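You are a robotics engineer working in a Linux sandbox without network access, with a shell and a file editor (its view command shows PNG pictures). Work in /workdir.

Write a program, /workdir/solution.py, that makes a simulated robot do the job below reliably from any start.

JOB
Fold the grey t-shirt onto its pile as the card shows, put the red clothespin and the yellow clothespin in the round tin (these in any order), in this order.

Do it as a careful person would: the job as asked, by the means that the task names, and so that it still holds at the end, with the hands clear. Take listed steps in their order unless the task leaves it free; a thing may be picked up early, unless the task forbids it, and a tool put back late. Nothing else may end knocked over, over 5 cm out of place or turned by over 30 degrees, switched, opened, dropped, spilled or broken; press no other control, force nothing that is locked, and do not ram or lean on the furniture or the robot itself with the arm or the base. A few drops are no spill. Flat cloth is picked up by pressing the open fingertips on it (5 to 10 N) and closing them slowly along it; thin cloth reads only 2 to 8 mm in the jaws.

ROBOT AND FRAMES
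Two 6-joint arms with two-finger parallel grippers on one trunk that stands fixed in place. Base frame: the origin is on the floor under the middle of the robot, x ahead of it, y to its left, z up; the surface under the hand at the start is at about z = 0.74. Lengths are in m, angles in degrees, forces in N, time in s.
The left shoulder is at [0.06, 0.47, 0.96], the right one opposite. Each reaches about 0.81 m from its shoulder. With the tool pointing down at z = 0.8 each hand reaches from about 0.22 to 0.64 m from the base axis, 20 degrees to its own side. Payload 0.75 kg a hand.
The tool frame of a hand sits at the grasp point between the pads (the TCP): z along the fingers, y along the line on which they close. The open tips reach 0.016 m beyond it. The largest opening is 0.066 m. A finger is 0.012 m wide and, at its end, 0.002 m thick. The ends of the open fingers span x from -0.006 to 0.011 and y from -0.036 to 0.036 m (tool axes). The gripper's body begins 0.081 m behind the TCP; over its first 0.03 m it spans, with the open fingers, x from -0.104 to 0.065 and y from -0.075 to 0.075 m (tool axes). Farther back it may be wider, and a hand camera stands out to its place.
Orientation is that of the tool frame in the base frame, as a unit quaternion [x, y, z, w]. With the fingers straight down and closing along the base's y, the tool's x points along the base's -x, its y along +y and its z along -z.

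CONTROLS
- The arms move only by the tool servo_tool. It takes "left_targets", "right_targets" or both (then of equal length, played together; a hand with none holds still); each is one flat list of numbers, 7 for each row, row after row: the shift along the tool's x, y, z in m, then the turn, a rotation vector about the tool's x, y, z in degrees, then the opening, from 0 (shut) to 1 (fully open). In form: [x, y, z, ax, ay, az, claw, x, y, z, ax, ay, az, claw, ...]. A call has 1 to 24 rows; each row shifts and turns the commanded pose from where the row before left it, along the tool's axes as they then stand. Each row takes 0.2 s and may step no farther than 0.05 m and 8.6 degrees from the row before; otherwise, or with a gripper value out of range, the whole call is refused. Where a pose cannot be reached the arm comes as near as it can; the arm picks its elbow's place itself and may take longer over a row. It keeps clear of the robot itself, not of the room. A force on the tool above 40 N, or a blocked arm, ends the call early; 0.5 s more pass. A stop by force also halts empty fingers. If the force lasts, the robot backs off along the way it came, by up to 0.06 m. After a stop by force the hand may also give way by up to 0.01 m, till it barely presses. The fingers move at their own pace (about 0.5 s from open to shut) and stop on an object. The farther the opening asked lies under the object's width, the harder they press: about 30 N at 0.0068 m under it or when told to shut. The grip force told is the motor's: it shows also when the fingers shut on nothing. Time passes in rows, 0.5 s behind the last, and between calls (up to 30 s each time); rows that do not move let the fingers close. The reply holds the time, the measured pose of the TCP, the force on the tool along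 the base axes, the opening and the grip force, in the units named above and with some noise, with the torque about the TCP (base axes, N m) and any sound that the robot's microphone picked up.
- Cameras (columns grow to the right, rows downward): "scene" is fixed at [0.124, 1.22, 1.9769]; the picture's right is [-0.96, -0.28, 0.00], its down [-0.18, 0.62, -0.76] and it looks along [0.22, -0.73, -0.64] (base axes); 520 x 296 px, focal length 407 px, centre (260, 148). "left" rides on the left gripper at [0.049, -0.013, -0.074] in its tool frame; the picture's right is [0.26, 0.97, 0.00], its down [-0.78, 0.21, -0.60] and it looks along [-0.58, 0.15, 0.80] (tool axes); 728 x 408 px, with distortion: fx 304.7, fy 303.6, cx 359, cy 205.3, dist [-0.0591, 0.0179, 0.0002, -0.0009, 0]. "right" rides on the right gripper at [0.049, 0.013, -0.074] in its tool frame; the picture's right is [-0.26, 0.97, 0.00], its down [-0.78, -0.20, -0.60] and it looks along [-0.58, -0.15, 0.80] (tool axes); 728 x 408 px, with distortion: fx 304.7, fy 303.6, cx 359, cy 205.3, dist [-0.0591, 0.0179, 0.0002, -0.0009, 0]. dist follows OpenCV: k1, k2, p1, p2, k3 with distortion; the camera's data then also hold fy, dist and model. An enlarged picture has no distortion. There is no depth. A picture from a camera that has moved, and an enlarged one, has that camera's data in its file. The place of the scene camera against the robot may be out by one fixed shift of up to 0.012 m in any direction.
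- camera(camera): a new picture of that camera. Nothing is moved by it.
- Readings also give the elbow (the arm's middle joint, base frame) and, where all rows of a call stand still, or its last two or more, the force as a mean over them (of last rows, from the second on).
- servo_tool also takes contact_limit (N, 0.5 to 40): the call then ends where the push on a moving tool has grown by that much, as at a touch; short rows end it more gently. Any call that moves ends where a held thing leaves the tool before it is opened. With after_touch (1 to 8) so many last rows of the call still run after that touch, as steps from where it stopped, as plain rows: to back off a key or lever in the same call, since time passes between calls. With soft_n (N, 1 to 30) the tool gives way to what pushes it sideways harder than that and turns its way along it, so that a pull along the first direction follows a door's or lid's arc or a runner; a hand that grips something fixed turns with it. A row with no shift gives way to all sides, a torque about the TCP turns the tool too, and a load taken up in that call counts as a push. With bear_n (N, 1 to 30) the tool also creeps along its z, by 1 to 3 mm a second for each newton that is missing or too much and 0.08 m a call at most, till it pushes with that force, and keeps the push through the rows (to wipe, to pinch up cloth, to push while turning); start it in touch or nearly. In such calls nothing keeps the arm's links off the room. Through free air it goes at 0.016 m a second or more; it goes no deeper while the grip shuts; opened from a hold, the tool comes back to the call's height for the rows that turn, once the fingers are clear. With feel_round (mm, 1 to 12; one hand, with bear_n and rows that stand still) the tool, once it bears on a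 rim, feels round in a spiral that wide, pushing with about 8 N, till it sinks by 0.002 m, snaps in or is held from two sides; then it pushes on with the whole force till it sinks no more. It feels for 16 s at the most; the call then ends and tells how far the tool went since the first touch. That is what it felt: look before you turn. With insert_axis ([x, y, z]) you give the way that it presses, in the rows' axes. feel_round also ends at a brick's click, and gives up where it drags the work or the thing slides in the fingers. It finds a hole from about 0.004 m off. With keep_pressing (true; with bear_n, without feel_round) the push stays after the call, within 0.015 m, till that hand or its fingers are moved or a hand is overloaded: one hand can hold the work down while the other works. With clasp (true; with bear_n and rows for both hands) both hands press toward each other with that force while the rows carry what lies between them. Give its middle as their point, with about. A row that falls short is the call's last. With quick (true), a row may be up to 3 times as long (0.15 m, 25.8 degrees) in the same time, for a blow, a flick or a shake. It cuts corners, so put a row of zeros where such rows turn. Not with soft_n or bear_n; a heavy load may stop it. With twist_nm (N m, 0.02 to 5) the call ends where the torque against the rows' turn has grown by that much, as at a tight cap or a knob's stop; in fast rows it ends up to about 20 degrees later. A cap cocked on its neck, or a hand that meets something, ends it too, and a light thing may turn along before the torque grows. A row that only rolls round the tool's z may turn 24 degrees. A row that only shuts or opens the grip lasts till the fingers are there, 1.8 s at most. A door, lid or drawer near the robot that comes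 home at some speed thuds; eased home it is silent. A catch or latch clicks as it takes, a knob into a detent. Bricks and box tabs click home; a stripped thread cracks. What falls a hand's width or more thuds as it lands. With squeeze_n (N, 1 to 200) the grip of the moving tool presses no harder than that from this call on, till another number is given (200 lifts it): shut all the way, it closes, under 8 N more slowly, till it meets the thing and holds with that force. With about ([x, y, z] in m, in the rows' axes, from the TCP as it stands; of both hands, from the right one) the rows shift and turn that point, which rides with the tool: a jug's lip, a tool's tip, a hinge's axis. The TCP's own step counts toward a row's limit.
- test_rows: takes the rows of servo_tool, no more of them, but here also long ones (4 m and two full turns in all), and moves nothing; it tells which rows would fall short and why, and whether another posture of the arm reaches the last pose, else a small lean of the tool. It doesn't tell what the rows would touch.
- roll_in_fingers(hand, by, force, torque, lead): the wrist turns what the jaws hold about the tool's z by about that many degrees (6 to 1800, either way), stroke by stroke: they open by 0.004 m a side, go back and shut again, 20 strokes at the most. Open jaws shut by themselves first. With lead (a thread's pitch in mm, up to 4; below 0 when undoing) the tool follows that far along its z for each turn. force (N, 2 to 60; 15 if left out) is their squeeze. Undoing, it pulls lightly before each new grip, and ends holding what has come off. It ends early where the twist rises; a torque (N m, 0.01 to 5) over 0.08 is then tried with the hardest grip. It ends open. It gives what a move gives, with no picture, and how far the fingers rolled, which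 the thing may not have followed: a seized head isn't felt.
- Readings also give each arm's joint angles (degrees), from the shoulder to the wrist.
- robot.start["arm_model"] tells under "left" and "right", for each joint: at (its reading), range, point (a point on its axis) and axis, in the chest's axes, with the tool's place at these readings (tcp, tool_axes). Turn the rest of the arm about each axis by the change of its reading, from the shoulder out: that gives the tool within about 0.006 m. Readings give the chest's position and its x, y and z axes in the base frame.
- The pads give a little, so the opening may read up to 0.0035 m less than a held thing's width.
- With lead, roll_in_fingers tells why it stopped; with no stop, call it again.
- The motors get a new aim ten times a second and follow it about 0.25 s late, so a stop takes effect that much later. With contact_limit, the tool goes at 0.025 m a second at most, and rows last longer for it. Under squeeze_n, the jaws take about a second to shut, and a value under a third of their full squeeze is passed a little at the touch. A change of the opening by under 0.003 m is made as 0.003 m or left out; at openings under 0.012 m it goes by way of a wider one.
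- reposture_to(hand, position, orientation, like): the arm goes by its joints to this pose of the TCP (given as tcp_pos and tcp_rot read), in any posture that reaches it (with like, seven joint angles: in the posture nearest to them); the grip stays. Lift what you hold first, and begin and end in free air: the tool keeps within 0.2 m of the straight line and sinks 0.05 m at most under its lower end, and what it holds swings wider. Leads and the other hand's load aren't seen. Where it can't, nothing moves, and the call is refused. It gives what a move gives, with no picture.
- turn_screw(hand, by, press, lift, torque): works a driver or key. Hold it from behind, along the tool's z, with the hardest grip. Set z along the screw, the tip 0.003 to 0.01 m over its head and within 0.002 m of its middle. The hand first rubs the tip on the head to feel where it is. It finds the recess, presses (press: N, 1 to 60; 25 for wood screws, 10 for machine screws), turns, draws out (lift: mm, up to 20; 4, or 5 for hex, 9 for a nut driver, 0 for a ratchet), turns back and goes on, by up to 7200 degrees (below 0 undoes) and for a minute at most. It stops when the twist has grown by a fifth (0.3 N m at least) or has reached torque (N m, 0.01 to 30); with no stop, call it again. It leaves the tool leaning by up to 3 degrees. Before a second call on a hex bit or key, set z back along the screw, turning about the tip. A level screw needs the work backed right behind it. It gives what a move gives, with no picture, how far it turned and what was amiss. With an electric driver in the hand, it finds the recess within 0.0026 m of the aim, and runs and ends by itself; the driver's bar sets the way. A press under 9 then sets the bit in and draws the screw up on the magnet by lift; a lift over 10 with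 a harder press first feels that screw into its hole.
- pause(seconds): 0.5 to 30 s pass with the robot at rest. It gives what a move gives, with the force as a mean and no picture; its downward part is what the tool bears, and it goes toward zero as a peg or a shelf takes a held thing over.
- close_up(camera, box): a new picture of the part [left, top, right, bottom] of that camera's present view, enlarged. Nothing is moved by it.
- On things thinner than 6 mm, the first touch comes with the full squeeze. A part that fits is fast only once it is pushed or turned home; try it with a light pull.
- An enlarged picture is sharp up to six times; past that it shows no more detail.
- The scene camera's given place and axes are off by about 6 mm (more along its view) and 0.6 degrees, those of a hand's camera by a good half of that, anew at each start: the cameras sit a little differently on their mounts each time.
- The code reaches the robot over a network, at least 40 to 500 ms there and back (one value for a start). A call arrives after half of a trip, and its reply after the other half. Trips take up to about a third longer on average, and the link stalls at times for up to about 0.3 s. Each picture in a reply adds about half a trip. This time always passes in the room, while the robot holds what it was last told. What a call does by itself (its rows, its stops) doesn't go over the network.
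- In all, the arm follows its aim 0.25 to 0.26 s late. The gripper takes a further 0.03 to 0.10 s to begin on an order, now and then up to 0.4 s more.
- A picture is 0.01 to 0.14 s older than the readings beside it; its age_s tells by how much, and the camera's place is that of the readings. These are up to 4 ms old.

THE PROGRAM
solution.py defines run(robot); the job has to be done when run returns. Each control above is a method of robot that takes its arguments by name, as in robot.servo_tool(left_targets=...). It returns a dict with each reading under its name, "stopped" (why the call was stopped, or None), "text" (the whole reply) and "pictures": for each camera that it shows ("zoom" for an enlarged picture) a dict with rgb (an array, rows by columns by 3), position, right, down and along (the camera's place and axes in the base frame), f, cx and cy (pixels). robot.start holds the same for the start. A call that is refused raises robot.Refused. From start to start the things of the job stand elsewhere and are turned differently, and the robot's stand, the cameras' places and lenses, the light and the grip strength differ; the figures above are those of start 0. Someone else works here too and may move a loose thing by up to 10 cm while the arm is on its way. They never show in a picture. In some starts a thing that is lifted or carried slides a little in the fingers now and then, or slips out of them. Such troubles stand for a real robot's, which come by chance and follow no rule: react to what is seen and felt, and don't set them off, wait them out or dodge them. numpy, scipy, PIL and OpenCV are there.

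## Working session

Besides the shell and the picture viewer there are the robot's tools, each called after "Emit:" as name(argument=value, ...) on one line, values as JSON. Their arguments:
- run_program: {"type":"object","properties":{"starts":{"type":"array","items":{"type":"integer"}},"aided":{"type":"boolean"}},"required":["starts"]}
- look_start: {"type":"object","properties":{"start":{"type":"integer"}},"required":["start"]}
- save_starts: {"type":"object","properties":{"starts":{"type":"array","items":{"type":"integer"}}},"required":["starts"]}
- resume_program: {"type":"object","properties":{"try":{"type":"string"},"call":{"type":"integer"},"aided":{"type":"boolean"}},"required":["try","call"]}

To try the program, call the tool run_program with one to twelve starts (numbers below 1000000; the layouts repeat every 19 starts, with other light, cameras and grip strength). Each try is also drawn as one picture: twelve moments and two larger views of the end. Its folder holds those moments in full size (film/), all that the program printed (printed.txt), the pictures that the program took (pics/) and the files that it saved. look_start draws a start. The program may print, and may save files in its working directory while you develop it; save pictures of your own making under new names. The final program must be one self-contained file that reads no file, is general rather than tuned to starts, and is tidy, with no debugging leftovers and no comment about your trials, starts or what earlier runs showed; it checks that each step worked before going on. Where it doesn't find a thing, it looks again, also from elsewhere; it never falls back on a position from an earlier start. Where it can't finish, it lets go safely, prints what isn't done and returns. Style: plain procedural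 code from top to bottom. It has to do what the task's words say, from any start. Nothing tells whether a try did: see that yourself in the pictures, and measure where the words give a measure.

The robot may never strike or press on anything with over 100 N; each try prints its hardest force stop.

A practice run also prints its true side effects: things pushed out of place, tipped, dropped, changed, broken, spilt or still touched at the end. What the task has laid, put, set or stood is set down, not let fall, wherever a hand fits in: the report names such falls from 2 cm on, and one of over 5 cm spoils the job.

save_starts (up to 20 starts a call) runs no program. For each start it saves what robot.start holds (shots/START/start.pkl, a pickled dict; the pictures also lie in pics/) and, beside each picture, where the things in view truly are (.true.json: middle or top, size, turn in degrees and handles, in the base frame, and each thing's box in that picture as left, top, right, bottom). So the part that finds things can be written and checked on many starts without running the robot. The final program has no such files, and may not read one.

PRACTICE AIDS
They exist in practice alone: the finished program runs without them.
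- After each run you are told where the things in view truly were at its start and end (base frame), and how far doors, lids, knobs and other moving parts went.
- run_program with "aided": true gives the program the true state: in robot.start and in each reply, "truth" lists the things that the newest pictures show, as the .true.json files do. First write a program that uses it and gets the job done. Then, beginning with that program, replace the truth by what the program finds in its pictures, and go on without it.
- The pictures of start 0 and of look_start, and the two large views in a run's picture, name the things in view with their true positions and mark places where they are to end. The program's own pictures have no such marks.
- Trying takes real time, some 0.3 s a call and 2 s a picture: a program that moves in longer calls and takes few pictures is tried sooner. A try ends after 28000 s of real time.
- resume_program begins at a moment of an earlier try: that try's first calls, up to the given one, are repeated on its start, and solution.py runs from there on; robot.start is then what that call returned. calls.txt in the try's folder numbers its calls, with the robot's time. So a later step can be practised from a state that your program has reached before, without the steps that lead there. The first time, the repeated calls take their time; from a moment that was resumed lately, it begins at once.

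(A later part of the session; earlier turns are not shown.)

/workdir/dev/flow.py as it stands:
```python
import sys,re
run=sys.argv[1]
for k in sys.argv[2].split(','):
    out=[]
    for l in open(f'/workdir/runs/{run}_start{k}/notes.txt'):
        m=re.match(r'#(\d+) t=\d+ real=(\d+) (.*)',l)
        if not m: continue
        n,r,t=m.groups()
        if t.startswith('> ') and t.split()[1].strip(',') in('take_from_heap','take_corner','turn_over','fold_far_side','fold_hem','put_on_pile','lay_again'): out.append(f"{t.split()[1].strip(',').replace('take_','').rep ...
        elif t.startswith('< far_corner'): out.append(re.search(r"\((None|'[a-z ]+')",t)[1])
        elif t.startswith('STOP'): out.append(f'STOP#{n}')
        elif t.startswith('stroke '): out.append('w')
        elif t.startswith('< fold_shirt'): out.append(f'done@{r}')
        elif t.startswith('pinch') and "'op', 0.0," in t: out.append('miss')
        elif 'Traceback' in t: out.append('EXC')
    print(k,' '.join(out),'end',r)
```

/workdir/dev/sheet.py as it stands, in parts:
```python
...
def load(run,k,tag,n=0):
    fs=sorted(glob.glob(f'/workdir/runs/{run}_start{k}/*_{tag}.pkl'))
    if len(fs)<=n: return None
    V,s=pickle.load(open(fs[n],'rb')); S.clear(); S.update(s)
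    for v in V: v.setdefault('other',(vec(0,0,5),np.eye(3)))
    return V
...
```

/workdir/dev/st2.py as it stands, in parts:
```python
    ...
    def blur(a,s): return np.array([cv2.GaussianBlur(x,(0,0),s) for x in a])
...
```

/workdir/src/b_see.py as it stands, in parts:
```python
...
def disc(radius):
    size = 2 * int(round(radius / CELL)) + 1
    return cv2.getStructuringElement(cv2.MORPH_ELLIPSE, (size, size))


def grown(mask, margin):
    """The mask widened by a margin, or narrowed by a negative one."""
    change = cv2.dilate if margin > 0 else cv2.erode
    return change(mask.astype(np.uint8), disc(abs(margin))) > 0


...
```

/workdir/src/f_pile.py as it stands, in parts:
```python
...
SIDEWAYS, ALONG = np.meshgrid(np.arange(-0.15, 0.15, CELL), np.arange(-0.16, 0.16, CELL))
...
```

View /workdir/v/a.png

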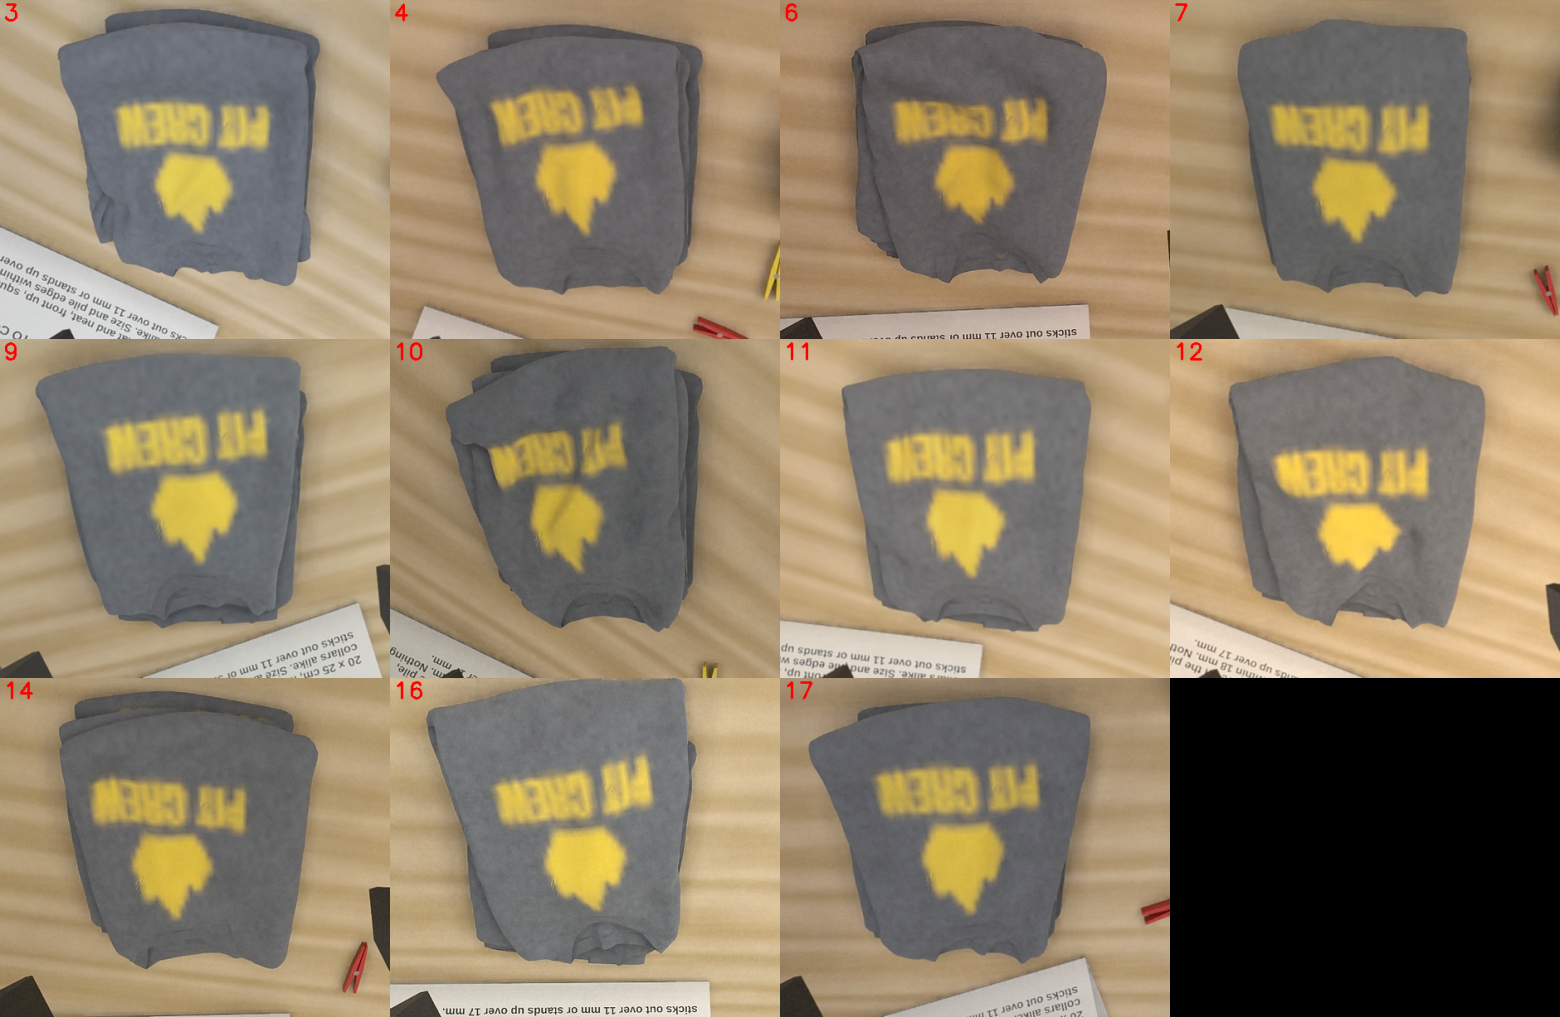

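```bash
cd /workdir; for k in 3 4 6 7 9 10 11 12 14 16 17; do echo "== $k"; awk '/> put_on_pile/{f=1} f{print} /< put_on_pile/{if(f) exit}' runs/018_start$k/notes.txt | grep -E "pinch|release|STOP" | cut -c1-230; grep "< box_of" runs/018_start$k/notes.txt | tail -1; done; cat /tmp/h.py
```

```text
== 3
#151 t=352 real=2647 pinch (1.0, 6.0, 0.003) real 256 [('right', array([ 0.3637, -0.0686]), 87, 'lean', 1, 'op', 0.0065, 6.0, 'tips', array([ 0.3585, -0.0728,  0.7611]))]
#157 t=363 real=2815 release at [array([ 0.3729, -0.6381,  0.8497])] [0.0065]
#143 t=325 real=2377 < box_of L 0.254 W 0.203 F 0.94
== 4
#154 t=359 real=2773 pinch (1.0, 6.0, 0.003) real 299 [('right', array([ 0.3671, -0.0565]), 88, 'lean', 2, 'op', 0.0068, 13.9, 'tips', array([ 0.3634, -0.0588,  0.7583]))]
#161 t=371 real=3004 release at [array([ 0.3417, -0.7145,  0.8498])] [0.0068]
#146 t=332 real=2460 < box_of L 0.234 W 0.203 F 0.93
== 6
#204 t=510 real=4160 pinch (1.0, 6.0, 0.003) real 141 [('right', array([ 0.3711, -0.0572]), 87, 'lean', 2, 'op', 0.0074, 11.4, 'tips', array([ 0.365 , -0.0611,  0.7594]))]
#210 t=520 real=4247 release at [array([ 0.3537, -0.4611,  0.854 ])] [0.0066]
#196 t=483 real=4008 < box_of L 0.243 W 0.211 F 0.91
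== 7
#174 t=407 real=2725 pinch (1.0, 6.0, 0.003) real 207 [('right', array([ 0.3656, -0.0615]), 89, 'lean', 2, 'op', 0.0081, 13.9, 'tips', array([ 0.3601, -0.0647,  0.7574]))]
#181 t=419 real=2925 release at [array([ 0.3813, -0.6055,  0.85  ])] [0.0072]
#166 t=386 real=2505 < box_of L 0.253 W 0.194 F 0.94
== 9
#153 t=348 real=2646 STOP servo_tool stopped in row 8 (right hand): the held thing left the tool; the commanded pose is now the measured one t: 348.5 left_tcp_pos: [0.2341, 0.2282, 1.3701] left_tcp_rot: [-0.305, 0.858, -0.364, -0.
#154 t=355 real=2820 pinch (1.0, 6.0, 0.003) real 327 [('right', array([ 0.36 , -0.069]), 87, 'lean', 3, 'op', 0.0054, 30.3, 'tips', array([ 0.3591, -0.0681,  0.7639]))]
#156 t=365 real=2962 pinch (1.0, 8.0, 0.003) real 142 [('right', array([ 0.36 , -0.069]), 87, 'lean', 1, 'op', 0.0079, 32.0, 'tips', array([ 0.3552, -0.0745,  0.7598]))]
#163 t=378 real=3240 release at [array([ 0.4412, -0.513 ,  0.8497])] [0.0076]
#145 t=327 real=2479 < box_of L 0.245 W 0.214 F 0.89
== 10
#158 t=374 real=2654 pinch (1.0, 6.0, 0.003) real 132 [('right', array([ 0.3644, -0.0546]), 89, 'lean', 2, 'op', 0.007, 27.4, 'tips', array([ 0.359 , -0.0595,  0.7583]))]
#165 t=387 real=2881 release at [array([ 0.3801, -0.7532,  0.8484])] [0.0067]
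#150 t=352 real=2507 < box_of L 0.236 W 0.212 F 0.89
== 11
#146 t=338 real=2465 pinch (1.0, 6.0, 0.003) real 213 [('right', array([ 0.3923, -0.0686]), 91, 'lean', 1, 'op', 0.0075, 24.6, 'tips', array([ 0.3902, -0.0656,  0.7653]))]
#152 t=350 real=2721 release at [array([ 0.4361, -0.5262,  0.852 ])] [0.007]
#138 t=317 real=2237 < box_of L 0.244 W 0.212 F 0.91
== 12
#154 t=330 real=2491 pinch (1.0, 6.0, 0.003) real 186 [('right', array([ 0.375 , -0.0717]), 88, 'lean', 1, 'op', 0.005, 33.0, 'tips', array([ 0.3716, -0.0736,  0.7614]))]
#156 t=341 real=2652 pinch (1.0, 8.0, 0.003) real 162 [('right', array([ 0.375 , -0.0717]), 88, 'lean', 1, 'op', 0.0072, 13.7, 'tips', array([ 0.3705, -0.0751,  0.7603]))]
#162 t=351 real=2823 release at [array([ 0.342 , -0.5253,  0.8517])] [0.0069]
#146 t=307 real=2289 < box_of L 0.256 W 0.219 F 0.91
== 14
#193 t=448 real=3547 pinch (1.0, 6.0, 0.003) real 107 [('right', array([ 0.3754, -0.0563]), 85, 'lean', 1, 'op', 0.0071, 7.4, 'tips', array([ 0.3705, -0.0596,  0.7606]))]
#199 t=459 real=3652 release at [array([ 0.3959, -0.5728,  0.8481])] [0.0068]
#185 t=427 real=3429 < box_of L 0.245 W 0.214 F 0.89
== 16
#142 t=317 real=2680 pinch (1.0, 6.0, 0.003) real 170 [('right', array([ 0.381, -0.058]), 90, 'lean', 1, 'op', 0.0054, 26.5, 'tips', array([ 0.3751, -0.0619,  0.76  ]))]
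#144 t=322 real=2801 pinch (1.0, 8.0, 0.003) real 121 [('right', array([ 0.381, -0.058]), 90, 'lean', 1, 'op', 0.009, 24.5, 'tips', array([ 0.3737, -0.0639,  0.7583]))]
#150 t=333 real=3042 release at [array([ 0.4807, -0.468 ,  0.8504])] [0.0086]
#134 t=295 real=2497 < box_of L 0.248 W 0.206 F 0.94
== 17
#176 t=375 real=2534 pinch (1.0, 6.0, 0.003) real 100 [('right', array([ 0.3635, -0.0635]), 85, 'lean', 1, 'op', 0.0076, 28.3, 'tips', array([ 0.3582, -0.0674,  0.7651]))]
#183 t=388 real=2764 release at [array([ 0.4032, -0.6203,  0.8462])] [0.0072]
#168 t=358 real=2422 < box_of L 0.248 W 0.226 F 0.91
import sys,glob,os,re; sys.path.insert(0,'/workdir/dev')
from big import *
run=sys.argv[1]; ims=[]
for k in sys.argv[2].split(','):
    t=open(f'/workdir/runs/{run}_start{k}/notes.txt').read()
    a=int(re.search(r'#(\d+) .*> put_on_pile',t)[1]); b=int(re.search(r'#(\d+) .*< put_on_pile',t)[1])
    fs=[f for f in sorted(glob.glob(f'/workdir/runs/{run}_start{k}/*.jpg')) if a<int(os.path.basename(f)[:3])<=b]
    n=len(glob.glob(f'/workdir/runs/{run}_start{k}/*_see.pkl'))
    V=load(run,k,'see',n-1); im=fine(V,(.24,.52,-.14,.24),TABLE+.016); cv2.putText(im,k,(40,40),0,1.2,(0,0,255),2); ims.append(im)
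    ims+=[cv2.imread(f) for f in fs[-3:]]
mont(ims,'/workdir/v/a.png',4,390)
```

```bash
cd /workdir; python /tmp/h.py 018 3,7,9,12,14,16
```

```text
(no output)
```

View /workdir/v/a.png

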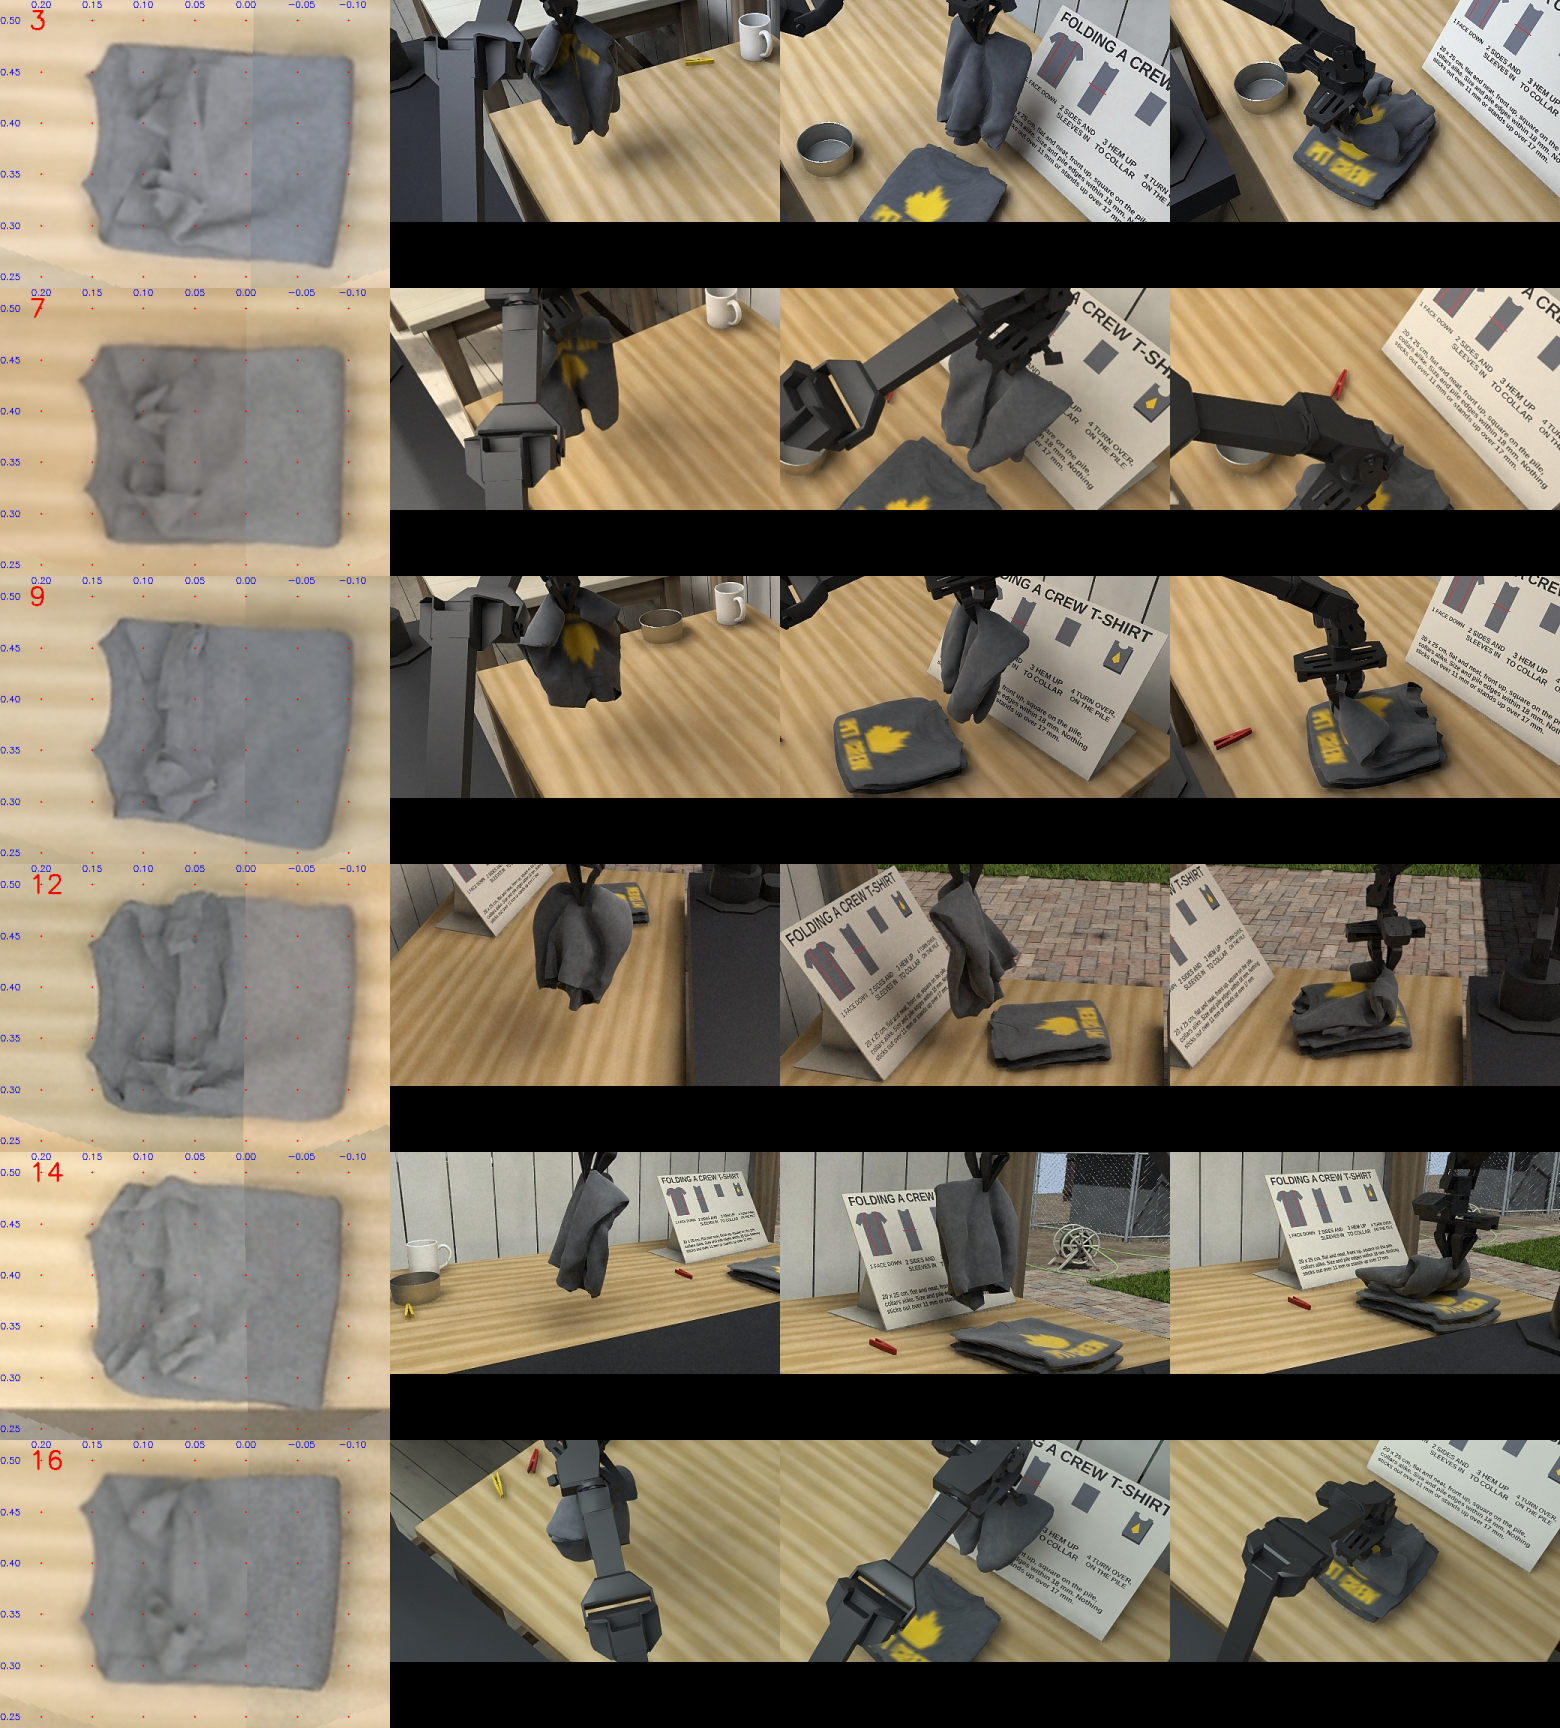

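```bash
cd /workdir; for k in 3 4 6 7 9 10 11 12 14 16 17; do echo -n "$k: "; grep -E " pile \{" runs/018_start$k/notes.txt | sed -E "s/.*'top_z': ([0-9.]+).*/\1/" | awk '{printf "%d ", ($1-0.781)*1000+0.5}'; echo; done; grep -E " pile \{" runs/018_start3/notes.txt | tail -1; python - <<'E'
import pickle
L=pickle.load(open('/workdir/runs/018_start3/log.pkl','rb'))
for n,a,r,t in L[::-1]:
    if r.get('truth') and any('shirt' in x['name'] for x in r['truth']): 
        for x in r['truth']: print(x)
        break
E
cat runs/018_start3/printed.txt | tail -20
```

```text
3: 12 45 40 38 36 37 36 35 34 34 38 35 
4: 14 39 40 37 40 38 43 35 38 37 37 
6: 18 73 43 46 41 46 41 44 
7: 7 43 41 40 41 40 40 39 39 39 38 38 34 34 34 
9: 11 65 42 40 39 38 37 35 35 35 33 33 32 32 32 32 32 32 
10: 17 64 45 43 45 49 45 45 45 40 41 42 42 42 
11: 9 48 46 48 46 45 45 42 36 35 35 35 35 35 35 35 
12: 12 48 48 44 42 39 41 40 39 39 39 39 39 37 39 
14: 14 52 55 50 40 39 39 39 
16: 14 77 69 65 41 38 38 38 38 38 
17: 10 60 52 49 47 47 47 47 47 46 46 45 43 42 42 
#254 t=503 real=3306 pile {'centre': [0.429, -0.618, 0.794], 'corners': [[0.38, -0.761, 0.799], [0.584, -0.651, 0.784], [0.5, -0.475, 0.785], [0.288, -0.579, 0.8]], 'top_z': 0.816, 'own_corners': [[0.466, -0.482, 0.793], [0.561, -0.685, 0.781], [0.46, -0.548, 0.795], [0.469, -0.635, 0.796]], 'lies_open': 0.31, 'neck': [0.541, -0.557, 0.784]}
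{'name': 'grey t-shirt', 'centre': [0.429, -0.618, 0.794], 'corners': [[0.38, -0.761, 0.799], [0.584, -0.651, 0.784], [0.5, -0.475, 0.785], [0.288, -0.579, 0.8]], 'top_z': 0.816, 'own_corners': [[0.466, -0.482, 0.793], [0.561, -0.685, 0.781], [0.46, -0.548, 0.795], [0.469, -0.635, 0.796]], 'lies_open': 0.31, 'neck': [0.541, -0.557, 0.784]}
{'name': 'red clothespin', 'centre': [0.516, -0.021, 0.749], 'size': [0.072, 0.017, 0.011], 'yaw': 69.0, 'tilt': 0, 'foot_top_z': [0.744, 0.755]}
{'name': 'tin', 'top': [0.518, -0.015, 0.744], 'size': [0.074, 0.074], 'yaw': -107.0}
{'name': 'yellow clothespin', 'centre': [0.521, -0.014, 0.76], 'size': [0.072, 0.017, 0.011], 'yaw': -117.0, 'tilt': 0, 'foot_top_z': [0.755, 0.766]}
{'name': 'round tin', 'centre': [0.518, -0.015, 0.765], 'size': [0.112, 0.109, 0.05], 'yaw': -107.0, 'tilt': 0, 'foot_top_z': [0.74, 0.79]}
[(14, 0.05)]
```

```bash
cd /workdir; for k in 3 4 7 9 10 11 12 14 16 17; do echo "== $k"; awk '/> lay_again/{f=1} f{print} /< lay_again/{if(f) exit}' runs/018_start$k/notes.txt | cut -c1-260; grep faults runs/018_start$k/notes.txt | tail -1| cut -c1-200; tail -1 runs/018_start$k/notes.txt | cut -c1-100; done
```

```text
== 3
#254 t=503 real=3306 faults level 0.026 True [('long -0.104 0.05', 0.9), ('short 0.104 -0.055', 0.7), ('bump', 0.57), ('long 0.104 0.05', 0.56)]
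#311 t=621 real=3468 < put_in_tin True
== 4
#249 t=505 real=3454 faults level 0.030 True [('long -0.104 -0.055', 0.78), ('short 0.104 -0.055', 0.7), ('short 0.104 0.05', 0.6), ('long 0.045 -0.118', 0.56)]
#297 t=609 real=3606 < put_in_tin True
== 7
#305 t=608 real=3497 faults level 0.026 True [('long -0.045 -0.118', 0.78), ('bump', 0.67), ('long 0.045 -0.118', 0.67), ('short 0.104 -0.055', 0.6)]
#349 t=701 real=3631 < put_in_tin True
== 9
#315 t=623 real=3898 > lay_again
#317 t=636 real=4021 pinch (1.0, 6.0, 0.044000000000000004) real 123 [('right', array([ 0.3967, -0.5161]), 164, 'lean', 1, 'op', 0.0018, 32.9, 'tips', array([ 0.3928, -0.5141,  0.8028]))]
#319 t=642 real=4077 pinch (1.0, 8.0, 0.044000000000000004) real 56 [('right', array([ 0.3967, -0.5161]), 164, 'lean', 1, 'op', 0.0018, 32.9, 'tips', array([ 0.3929, -0.5138,  0.8041]))]
#319 t=642 real=4077 < lay_again False
#314 t=623 real=3897 faults level 0.024 True [('bump', 2.95), ('long -0.045 -0.118', 1.22), ('long 0.045 -0.118', 1.11), ('short 0.104 -0.055', 0.8)]
#374 t=755 real=4223 < put_in_tin True
== 10
#280 t=580 real=3469 faults level 0.030 True [('long 0.045 -0.118', 1.0), ('long -0.104 -0.055', 1.0), ('short 0.104 -0.055', 0.7), ('long -0.045 -0.118', 0.67)]
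#339 t=712 real=3659 < put_in_tin True
== 11
#285 t=560 real=3414 faults level 0.028 True [('long -0.104 0.05', 0.89), ('short 0.104 0.05', 0.8), ('long 0.045 -0.118', 0.78), ('long -0.045 -0.118', 0.78)]
#356 t=704 real=3628 < put_in_tin True
== 12
#286 t=544 real=3428 faults level 0.030 True [('long -0.104 0.05', 1.0), ('bump', 0.86), ('long 0.045 -0.118', 0.78), ('long 0.104 -0.055', 0.56)]
#327 t=613 real=3529 < put_in_tin True
== 14
#260 t=545 real=3873 faults level 0.028 True [('bump', 0.67), ('short -0.104 0.05', 0.6), ('along', 0.56), ('long 0.104 0.05', 0.56)]
#429 t=783 real=4205 < put_in_tin False
== 16
#230 t=456 real=3518 > lay_again
#232 t=465 real=3588 pinch (1.0, 6.0, 0.044000000000000004) real 70 [('right', array([ 0.447 , -0.4859]), 0, 'lean', 2, 'op', 0.0029, 26.6, 'tips', array([ 0.4388, -0.4826,  0.8046]))]
#234 t=469 real=3636 STOP servo_tool stopped in row 6 (right hand): the held thing left the tool; the commanded pose is now the measured one t: 468.8 left_tcp_pos: [0.2332, 0.2241, 1.3632] left_tcp_rot: [-0.345, 0.851, -0.342, -0.199] left_force: [0.1, 0.8, -0
#235 t=471 real=3672 pinch (1.0, 8.0, 0.044000000000000004) real 83 [('right', array([ 0.447 , -0.4859]), 0, 'lean', 4, 'op', 0.0029, 27.3, 'tips', array([ 0.4482, -0.4839,  0.8086]))]
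#235 t=471 real=3672 < lay_again False
#229 t=456 real=3517 faults level 0.026 True [('long 0.045 -0.118', 1.11), ('long -0.104 0.05', 0.89), ('long -0.104 -0.055', 0.78), ('bump', 0.76)]
#390 t=694 real=4032 < put_in_tin False
== 17
#307 t=570 real=3346 faults level 0.030 True [('bump', 0.95), ('short 0.104 0.05', 0.9), ('long 0.045 -0.118', 0.67), ('long -0.045 -0.118', 0.44)]
#353 t=660 real=3461 < put_in_tin True
```

```bash
cd /workdir; cat dev/st3.py | head -40; cat > /tmp/tops.py <<'E'
import sys,re; sys.path.insert(0,'/workdir/dev')
from st3 import *
D=pickle.load(open('/tmp/looks018.pkl','rb'))
rows=[]
for k,L in D.items():
    tz=[float(x) for x in re.findall(r" pile \{.*'top_z': ([0-9.]+)",open(f'/workdir/runs/018_start{k}/notes.txt').read())]
    for r in L:
        l=r['look']; h=l['heights']; t=tz[r['n']]-0.781
        e=[]
        for hh,m in ((cv2.blur(h,(5,5)),l['mask']),(cv2.blur(h,(5,5)),l['mask']&(ALONG>-.105)),(cv2.blur(h,(5,5)),grown(l['mask'],-.012)),(cv2.morphologyEx(h,cv2.MORPH_OPEN,disc(.008)),l['mask']),(cv2.morphologyEx(h,cv2.MORPH_OPEN,disc(.008)),l['mask']&(ALONG>-.11))):
            e.append(hh[m].max()-t)
        rows.append((int(k),r['n'],t,*e))
R=np.array(rows); np.set_printoptions(precision=1,suppress=True,linewidth=200)
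for j in range(3,8): print(j,1000*np.percentile(R[:,j],(0,5,25,50,75,95,100)))
for r in R:
    if max(abs(r[3:]))>.009: print(r[:2],1000*r[2:])
E
python /tmp/tops.py
```

```text
import sys,pickle,time; sys.path.insert(0,'/workdir/dev')
from big import *
def px(s,a): return int(round((.149-s)*1000)),int(round((.159-a)*1000))
def tiles(V,look,label='',mend=None):
    xy=on_pile(SIDEWAYS,ALONG)+S['misplaced'][0]; H=np.where(look['mask'],look['heights'],0)
    rgb=cv2.remap(V[0]['picture']['rgb'],pixels_of(V[0],np.dstack([xy,H+TABLE+PILE_TOP]))[0],None,cv2.INTER_LINEAR)
    hm=cv2.applyColorMap(np.clip((look['heights']+.026)/.1*255,0,255).astype(np.uint8),cv2.COLORMAP_TURBO)
    hm[look['mask']&~grown(look['mask'],-.002)]=0
    out=[]
    for im in ((255*(rgb[...,::-1]/255)**.7).astype(np.uint8),hm):
        im=cv2.resize(im[::-1,::-1],None,fx=2,fy=2,interpolation=cv2.INTER_CUBIC).copy()
        cv2.rectangle(im,px(.1025,.12),px(-.1025,-.12),(255,255,255),1)
        if look['line'] is not None: cv2.line(im,px(look['line'](.1),.1),px(look['line'](-.1),-.1),(0,255,0),1)
        if mend is not None: cv2.arrowedLine(im,px(*mend[0]),px(*(mend[0]+mend[1])),(255,0,255),2,tipLength=.25)
        out.append(im)
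    cv2.putText(out[0],str(label),(3,16),0,.55,(0,0,255),2)
    return out
def look_from(V):
    g=see_on_pile.__globals__; old=g['pile_views']; g['pile_views']=lambda:V
    try: return see_on_pile()
    finally: g['pile_views']=old
def bare_from(V):
    g=see_on_pile.__globals__; old=g['pile_views']; g['pile_views']=lambda:V
    try: measure_bare_pile()
    finally: g['pile_views']=old
def worst(F,n=4): return [(k if isinstance(k,str) else ' '.join(map(str,k)),round(float(v[0]),2)) for k,v in sorted(F.items(),key=lambda kv:-kv[1][0])[:n]]
3 [-4.  -3.   1.9  4.   5.9 10.7 51.4]
4 [-4.  -3.   1.9  4.   5.8  9.8 23.6]
5 [-4.  -3.   1.8  4.   5.8  9.8 23.6]
6 [-7.  -4.5  0.   2.   3.   6.   9. ]
7 [-7.  -4.5  0.   2.   3.   6.   9. ]
[3. 2.] [40. 10. 10. 10.  0.  0.]
[ 7. 13.] [34.   9.7  9.7  9.7  8.   8. ]
[9. 4.] [39.  9.  9.  9.  5.  5.]
[9. 6.] [37. 13. 13. 13.  9.  9.]
[ 9. 11.] [33.  23.6 23.6 23.6  5.   5. ]
[ 9. 12.] [32.  29.4 10.  10.   8.   8. ]
[ 9. 13.] [32.   9.4  9.4  9.4  6.   6. ]
[ 9. 16.] [32.  47.1  7.8  7.8  6.   6. ]
[ 9. 17.] [32.  51.4  4.   4.   4.   4. ]
[12. 13.] [37. 11. 11. 11.  7.  7.]
[16.  4.] [41.  9.  9.  9.  5.  5.]
[17. 11.] [45.  10.4 10.4 10.4  5.   5. ]
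[17. 12.] [43. 11. 11. 11.  9.  9.]
```

```bash
cd /workdir; grep -H "left the tool" runs/01[3-8]_start*/notes.txt | cut -c1-150; echo; grep -H "STOP" runs/018_start*/notes.txt | grep -v "left the tool" | cut -c1-200; grep -H "out of reach" runs/01[68]_start*/notes.txt | cut -c200-600
```

```text
runs/013_start0/notes.txt:#115 t=234 real=1767 STOP servo_tool stopped in row 7 (left hand): the held thing left the tool; the commanded pose is now t
runs/013_start11/notes.txt:#92 t=187 real=928 STOP servo_tool stopped in row 7 (left hand): the held thing left the tool; the commanded pose is now th
runs/013_start11/notes.txt:#204 t=491 real=3937 STOP servo_tool stopped in row 9 (left hand): the held thing left the tool; the commanded pose is now 
runs/013_start14/notes.txt:#158 t=364 real=3462 STOP servo_tool stopped in row 9 (left hand): the held thing left the tool; the commanded pose is now 
runs/013_start18/notes.txt:#76 t=142 real=456 STOP servo_tool stopped in row 6 (left hand): the held thing left the tool; the commanded pose is now th
runs/013_start18/notes.txt:#116 t=256 real=1798 STOP servo_tool stopped in row 6 (left hand): the held thing left the tool; the commanded pose is now 
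runs/013_start18/notes.txt:#130 t=294 real=2264 STOP servo_tool stopped in row 7 (left hand): the held thing left the tool; the commanded pose is now 
runs/013_start18/notes.txt:#139 t=313 real=2419 STOP servo_tool stopped in row 5 (left hand): the held thing left the tool; the commanded pose is now 
runs/013_start18/notes.txt:#161 t=380 real=3015 STOP servo_tool stopped in row 9 (left hand): the held thing left the tool; the commanded pose is now 
runs/013_start3/notes.txt:#164 t=372 real=3128 STOP servo_tool stopped in row 9 (right hand): the held thing left the tool; the commanded pose is now 
runs/013_start3/notes.txt:#187 t=432 real=3582 STOP servo_tool stopped in row 8 (right hand): the held thing left the tool; the commanded pose is now 
runs/013_start4/notes.txt:#99 t=210 real=976 STOP servo_tool stopped in row 8 (left hand): the held thing left the tool; the commanded pose is now the
runs/013_start4/notes.txt:#166 t=404 real=3390 STOP servo_tool stopped in row 6 (left hand): the held thing left the tool; the commanded pose is now t
runs/013_start7/notes.txt:#184 t=428 real=3209 STOP servo_tool stopped in row 9 (left hand): the held thing left the tool; the commanded pose is now t
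runs/013_start7/notes.txt:#207 t=491 real=3740 STOP servo_tool stopped in row 9 (left hand): the held thing left the tool; the commanded pose is now t
runs/013_start8/notes.txt:#127 t=289 real=2081 STOP servo_tool stopped in row 6 (left hand): the held thing left the tool; the commanded pose is now t
runs/013_start8/notes.txt:#149 t=350 real=2717 STOP servo_tool stopped in row 5 (left hand): the held thing left the tool; the commanded pose is now t
runs/013_start8/notes.txt:#184 t=445 real=3593 STOP servo_tool stopped in row 8 (left hand): the held thing left the tool; the commanded pose is now t
runs/013_start8/notes.txt:#192 t=462 real=3675 STOP servo_tool stopped in row 6 (left hand): the held thing left the tool; the commanded pose is now t
runs/013_start8/notes.txt:#209 t=504 real=4348 STOP servo_tool stopped in row 7 (left hand): the held thing left the tool; the commanded pose is now t
runs/014_start1/notes.txt:#132 t=293 real=2293 STOP servo_tool stopped in row 9 (left hand): the held thing left the tool; the commanded pose is now t
runs/014_start1/notes.txt:#144 t=321 real=2496 STOP servo_tool stopped in row 9 (right hand): the held thing left the tool; the commanded pose is now 
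runs/014_start1/notes.txt:#156 t=346 real=2672 STOP servo_tool stopped in row 9 (right hand): the held thing left the tool; the commanded pose is now 
runs/014_start11/notes.txt:#70 t=130 real=223 STOP servo_tool stopped in row 9 (right hand): the held thing left the tool; the commanded pose is now t
runs/014_start12/notes.txt:#74 t=124 real=212 STOP servo_tool stopped in row 9 (right hand): the held thing left the tool; the commanded pose is now t
runs/014_start12/notes.txt:#83 t=144 real=350 STOP servo_tool stopped in row 9 (left hand): the held thing left the tool; the commanded pose is now th
runs/014_start12/notes.txt:#104 t=213 real=1074 STOP servo_tool stopped in row 9 (right hand): the held thing left the tool; the commanded pose is now
runs/014_start12/notes.txt:#133 t=294 real=1891 STOP servo_tool stopped in row 9 (right hand): the held thing left the tool; the commanded pose is now
runs/014_start12/notes.txt:#185 t=432 real=3013 STOP servo_tool stopped in row 9 (right hand): the held thing left the tool; the commanded pose is now
runs/014_start17/notes.txt:#162 t=350 real=1932 STOP servo_tool stopped in row 8 (right hand): the held thing left the tool; the commanded pose is now
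runs/014_start2/notes.txt:#118 t=250 real=1095 STOP servo_tool stopped in row 9 (right hand): the held thing left the tool; the commanded pose is now 
runs/014_start2/notes.txt:#146 t=329 real=2026 STOP servo_tool stopped in row 8 (right hand): the held thing left the tool; the commanded pose is now 
runs/014_start3/notes.txt:#87 t=167 real=370 STOP servo_tool stopped in row 9 (left hand): the held thing left the tool; the commanded pose is now the
runs/014_start3/notes.txt:#104 t=210 real=861 STOP servo_tool stopped in row 8 (right hand): the held thing left the tool; the commanded pose is now t
runs/014_start3/notes.txt:#164 t=380 real=2485 STOP servo_tool stopped in row 9 (right hand): the held thing left the tool; the commanded pose is now 
runs/014_start4/notes.txt:#114 t=253 real=1129 STOP servo_tool stopped in row 8 (left hand): the held thing left the tool; the commanded pose is now t
runs/014_start6/notes.txt:#135 t=300 real=1774 STOP servo_tool stopped in row 8 (left hand): the held thing left the tool; the commanded pose is now t
runs/014_start7/notes.txt:#158 t=353 real=1857 STOP servo_tool stopped in row 9 (left hand): the held thing left the tool; the commanded pose is now t
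runs/014_start9/notes.txt:#76 t=144 real=372 STOP servo_tool stopped in row 9 (left hand): the held thing left the tool; the commanded pose is now the
runs/014_start9/notes.txt:#165 t=371 real=2591 STOP servo_tool stopped in row 7 (right hand): the held thing left the tool; the commanded pose is now 
runs/016_start10/notes.txt:#146 t=350 real=2546 STOP servo_tool stopped in row 9 (right hand): the held thing left the tool; the commanded pose is now
runs/016_start10/notes.txt:#177 t=429 real=3205 STOP servo_tool stopped in row 8 (right hand): the held thing left the tool; the commanded pose is now
runs/016_start11/notes.txt:#78 t=155 real=719 STOP servo_tool stopped in row 9 (left hand): the held thing left the tool; the commanded pose is now th
runs/016_start11/notes.txt:#86 t=175 real=1126 STOP servo_tool stopped in row 9 (right hand): the held thing left the tool; the commanded pose is now 
runs/016_start11/notes.txt:#98 t=207 real=1507 STOP servo_tool stopped in row 8 (right hand): the held thing left the tool; the commanded pose is now 
runs/016_start11/notes.txt:#149 t=359 real=2962 STOP servo_tool stopped in row 9 (left hand): the held thing left the tool; the commanded pose is now 
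runs/016_start12/notes.txt:#84 t=161 real=1212 STOP servo_tool stopped in row 6 (right hand): the held thing left the tool; the commanded pose is now 
runs/016_start17/notes.txt:#167 t=388 real=3100 STOP servo_tool stopped in row 9 (left hand): the held thing left the tool; the commanded pose is now 
runs/016_start2/notes.txt:#124 t=264 real=1715 STOP servo_tool stopped in row 9 (right hand): the held thing left the tool; the commanded pose is now 
runs/016_start3/notes.txt:#126 t=272 real=2062 STOP servo_tool stopped in row 9 (right hand): the held thing left the tool; the commanded pose is now 
runs/016_start4/notes.txt:#80 t=157 real=469 STOP servo_tool stopped in row 9 (right hand): the held thing left the tool; the commanded pose is now th
runs/016_start4/notes.txt:#117 t=259 real=1707 STOP servo_tool stopped in row 6 (left hand): the held thing left the tool; the commanded pose is now t
runs/016_start4/notes.txt:#160 t=377 real=2794 STOP servo_tool stopped in row 9 (right hand): the held thing left the tool; the commanded pose is now 
runs/016_start4/notes.txt:#183 t=437 real=3232 STOP servo_tool stopped in row 8 (right hand): the held thing left the tool; the commanded pose is now 
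runs/016_start8/notes.txt:#82 t=158 real=626 STOP servo_tool stopped in row 6 (left hand): the held thing left the tool; the commanded pose is now the
runs/016_start8/notes.txt:#130 t=292 real=2120 STOP servo_tool stopped in row 9 (left hand): the held thing left the tool; the commanded pose is now t
runs/018_start0/notes.txt:#128 t=290 real=2521 STOP servo_tool stopped in row 9 (left hand): the held thing left the tool; the commanded pose is now t
runs/018_start0/notes.txt:#201 t=502 real=4202 STOP servo_tool stopped in row 8 (right hand): the held thing left the tool; the commanded pose is now 
runs/018_start12/notes.txt:#104 t=207 real=1287 STOP servo_tool stopped in row 9 (right hand): the held thing left the tool; the commanded pose is now
runs/018_start12/notes.txt:#138 t=294 real=2121 STOP servo_tool stopped in row 9 (left hand): the held thing left the tool; the commanded pose is now 
runs/018_start14/notes.txt:#144 t=328 real=2606 STOP servo_tool stopped in row 8 (left hand): the held thing left the tool; the commanded pose is now 
runs/018_start16/notes.txt:#106 t=219 real=1558 STOP servo_tool stopped in row 6 (left hand): the held thing left the tool; the commanded pose is now 
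runs/018_start16/notes.txt:#234 t=469 real=3636 STOP servo_tool stopped in row 6 (right hand): the held thing left the tool; the commanded pose is now
runs/018_start17/notes.txt:#110 t=206 real=653 STOP servo_tool stopped in row 7 (left hand): the held thing left the tool; the commanded pose is now t
runs/018_start17/notes.txt:#139 t=291 real=1689 STOP servo_tool stopped in row 8 (left hand): the held thing left the tool; the commanded pose is now 
runs/018_start17/notes.txt:#160 t=346 real=2239 STOP servo_tool stopped in row 9 (left hand): the held thing left the tool; the commanded pose is now 
runs/018_start3/notes.txt:#115 t=248 real=1572 STOP servo_tool stopped in row 9 (right hand): the held thing left the tool; the commanded pose is now 
runs/018_start6/notes.txt:#142 t=349 real=3287 STOP servo_tool stopped in row 8 (right hand): the held thing left the tool; the commanded pose is now 
runs/018_start6/notes.txt:#154 t=384 real=3489 STOP servo_tool stopped in row 9 (right hand): the held thing left the tool; the commanded pose is now 
runs/018_start9/notes.txt:#93 t=192 real=943 STOP servo_tool stopped in row 9 (right hand): the held thing left the tool; the commanded pose is now th
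runs/018_start9/notes.txt:#137 t=313 real=2294 STOP servo_tool stopped in row 9 (left hand): the held thing left the tool; the commanded pose is now t
runs/018_start9/notes.txt:#153 t=348 real=2646 STOP servo_tool stopped in row 8 (right hand): the held thing left the tool; the commanded pose is now 

runs/018_start14/notes.txt:#181 t=422 real=3406 STOP servo_tool stopped in row 2 (right hand): the force on the tool passed its limit at 40 N (the readings are from after the stop); the commanded pose
runs/018_start17/notes.txt:#164 t=353 real=2385 STOP servo_tool stopped in row 2 (right hand): the force on the tool passed its limit at 40 N (the readings are from after the stop); the commanded pose
runs/018_start6/notes.txt:#94 t=203 real=1527 STOP servo_tool None t: 203.2 left_tcp_pos: [0.7001, 0.3044, 1.1261] left_tcp_rot: [0.919, 0.101, 0.34, 0.171] left_force: [-6.9, 1.2, -0.7] left_wrist_to
```

```bash
cd /workdir; python - <<'E'
import pickle,glob
for f in sorted(glob.glob('runs/01[3468]_start*/log.pkl')):
    for i,(n,a,r,t) in enumerate(pickle.load(open(f,'rb'))):
        if 'out of reach' in r.get('text',''):
            print(f,i,{k:len(v)//7 for k,v in a.items()},[l for l in r['text'].split('\n') if 'reach' in l], r['left_joint angles'], r['right_joint angles'])
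E
python dev/flow.py 018 0,6,14
```

```text
runs/013_start11/log.pkl 83 {'left_targets': 16} ['left hand out of reach, approached as far as the arm can: row 10 (row 10: joint 3 at its end (1 is at the shoulder); short by 0.035 m and 2.0 degrees)'] [49.4, 48.2, 0.0, 20.0, 4.2, 92.2, -53.2] [27.9, -4.5, 0.0, 42.3, 45.5, 113.4, 98.3]
runs/014_start12/log.pkl 222 {'right_targets': 18} ["right hand out of reach, approached as far as the arm can: row 10 (row 10: the arm would meet the robot's body; short by 0.001 m and 7.0 degrees)"] [57.5, 8.0, 0.0, 111.6, 2.7, 36.2, 120.0] [-35.5, -0.5, 0.0, 157.0, 93.6, 32.2, 56.4]
runs/014_start12/log.pkl 224 {'right_targets': 6} ["right hand out of reach, approached as far as the arm can: row 3 (row 3: the arm would meet the robot's body; short by 0.017 m and 0.0 degrees)"] [57.5, 8.0, 0.0, 111.6, 2.7, 36.2, 120.0] [-35.7, -0.6, 0.0, 157.0, 91.9, 32.2, 59.0]
runs/014_start3/log.pkl 249 {'right_targets': 10} ['right hand out of reach, approached as far as the arm can: row 10 (row 10: the arm would meet the other arm; short by 0.042 m and 7.0 degrees)'] [61.0, 36.1, 0.0, 46.9, 0.7, 104.2, -0.4] [53.3, 24.5, 0.0, 87.0, 13.3, 60.7, 111.2]
runs/018_start6/log.pkl 93 {'left_targets': 13, 'right_targets': 13} ['left hand out of reach, approached as far as the arm can: row 11 (row 11: the arm is stretched; short by 0.007 m and 1.0 degrees)'] [12.9, 46.7, 0.0, 14.3, 5.6, 74.6, -154.0] [31.7, 47.4, 0.0, 27.3, -2.6, 9.4, 54.8]
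0 from_heap@177 'hem' corner@1478 'other sleeve' corner@2471 STOP#128 'other sleeve' corner@3192 'other sleeve' corner@3869 'other sleeve' STOP#201 corner@4325 EXC end 4560
6 from_heap@195 'hem' STOP#94 corner@1657 None 'other sleeve' STOP#142 turn_over@3452 STOP#154 turn_over@3621 far_side@3778 hem@3861 put_on_pile@4008 w w w w w w w EXC end 4509
14 from_heap@190 'hem' corner@1414 'other sleeve' turn_over@2366 turn_over@2561 STOP#144 turn_over@2802 far_side@3026 hem@3290 STOP#181 put_on_pile@3429 w w w w w w done@3874 end 4205
```

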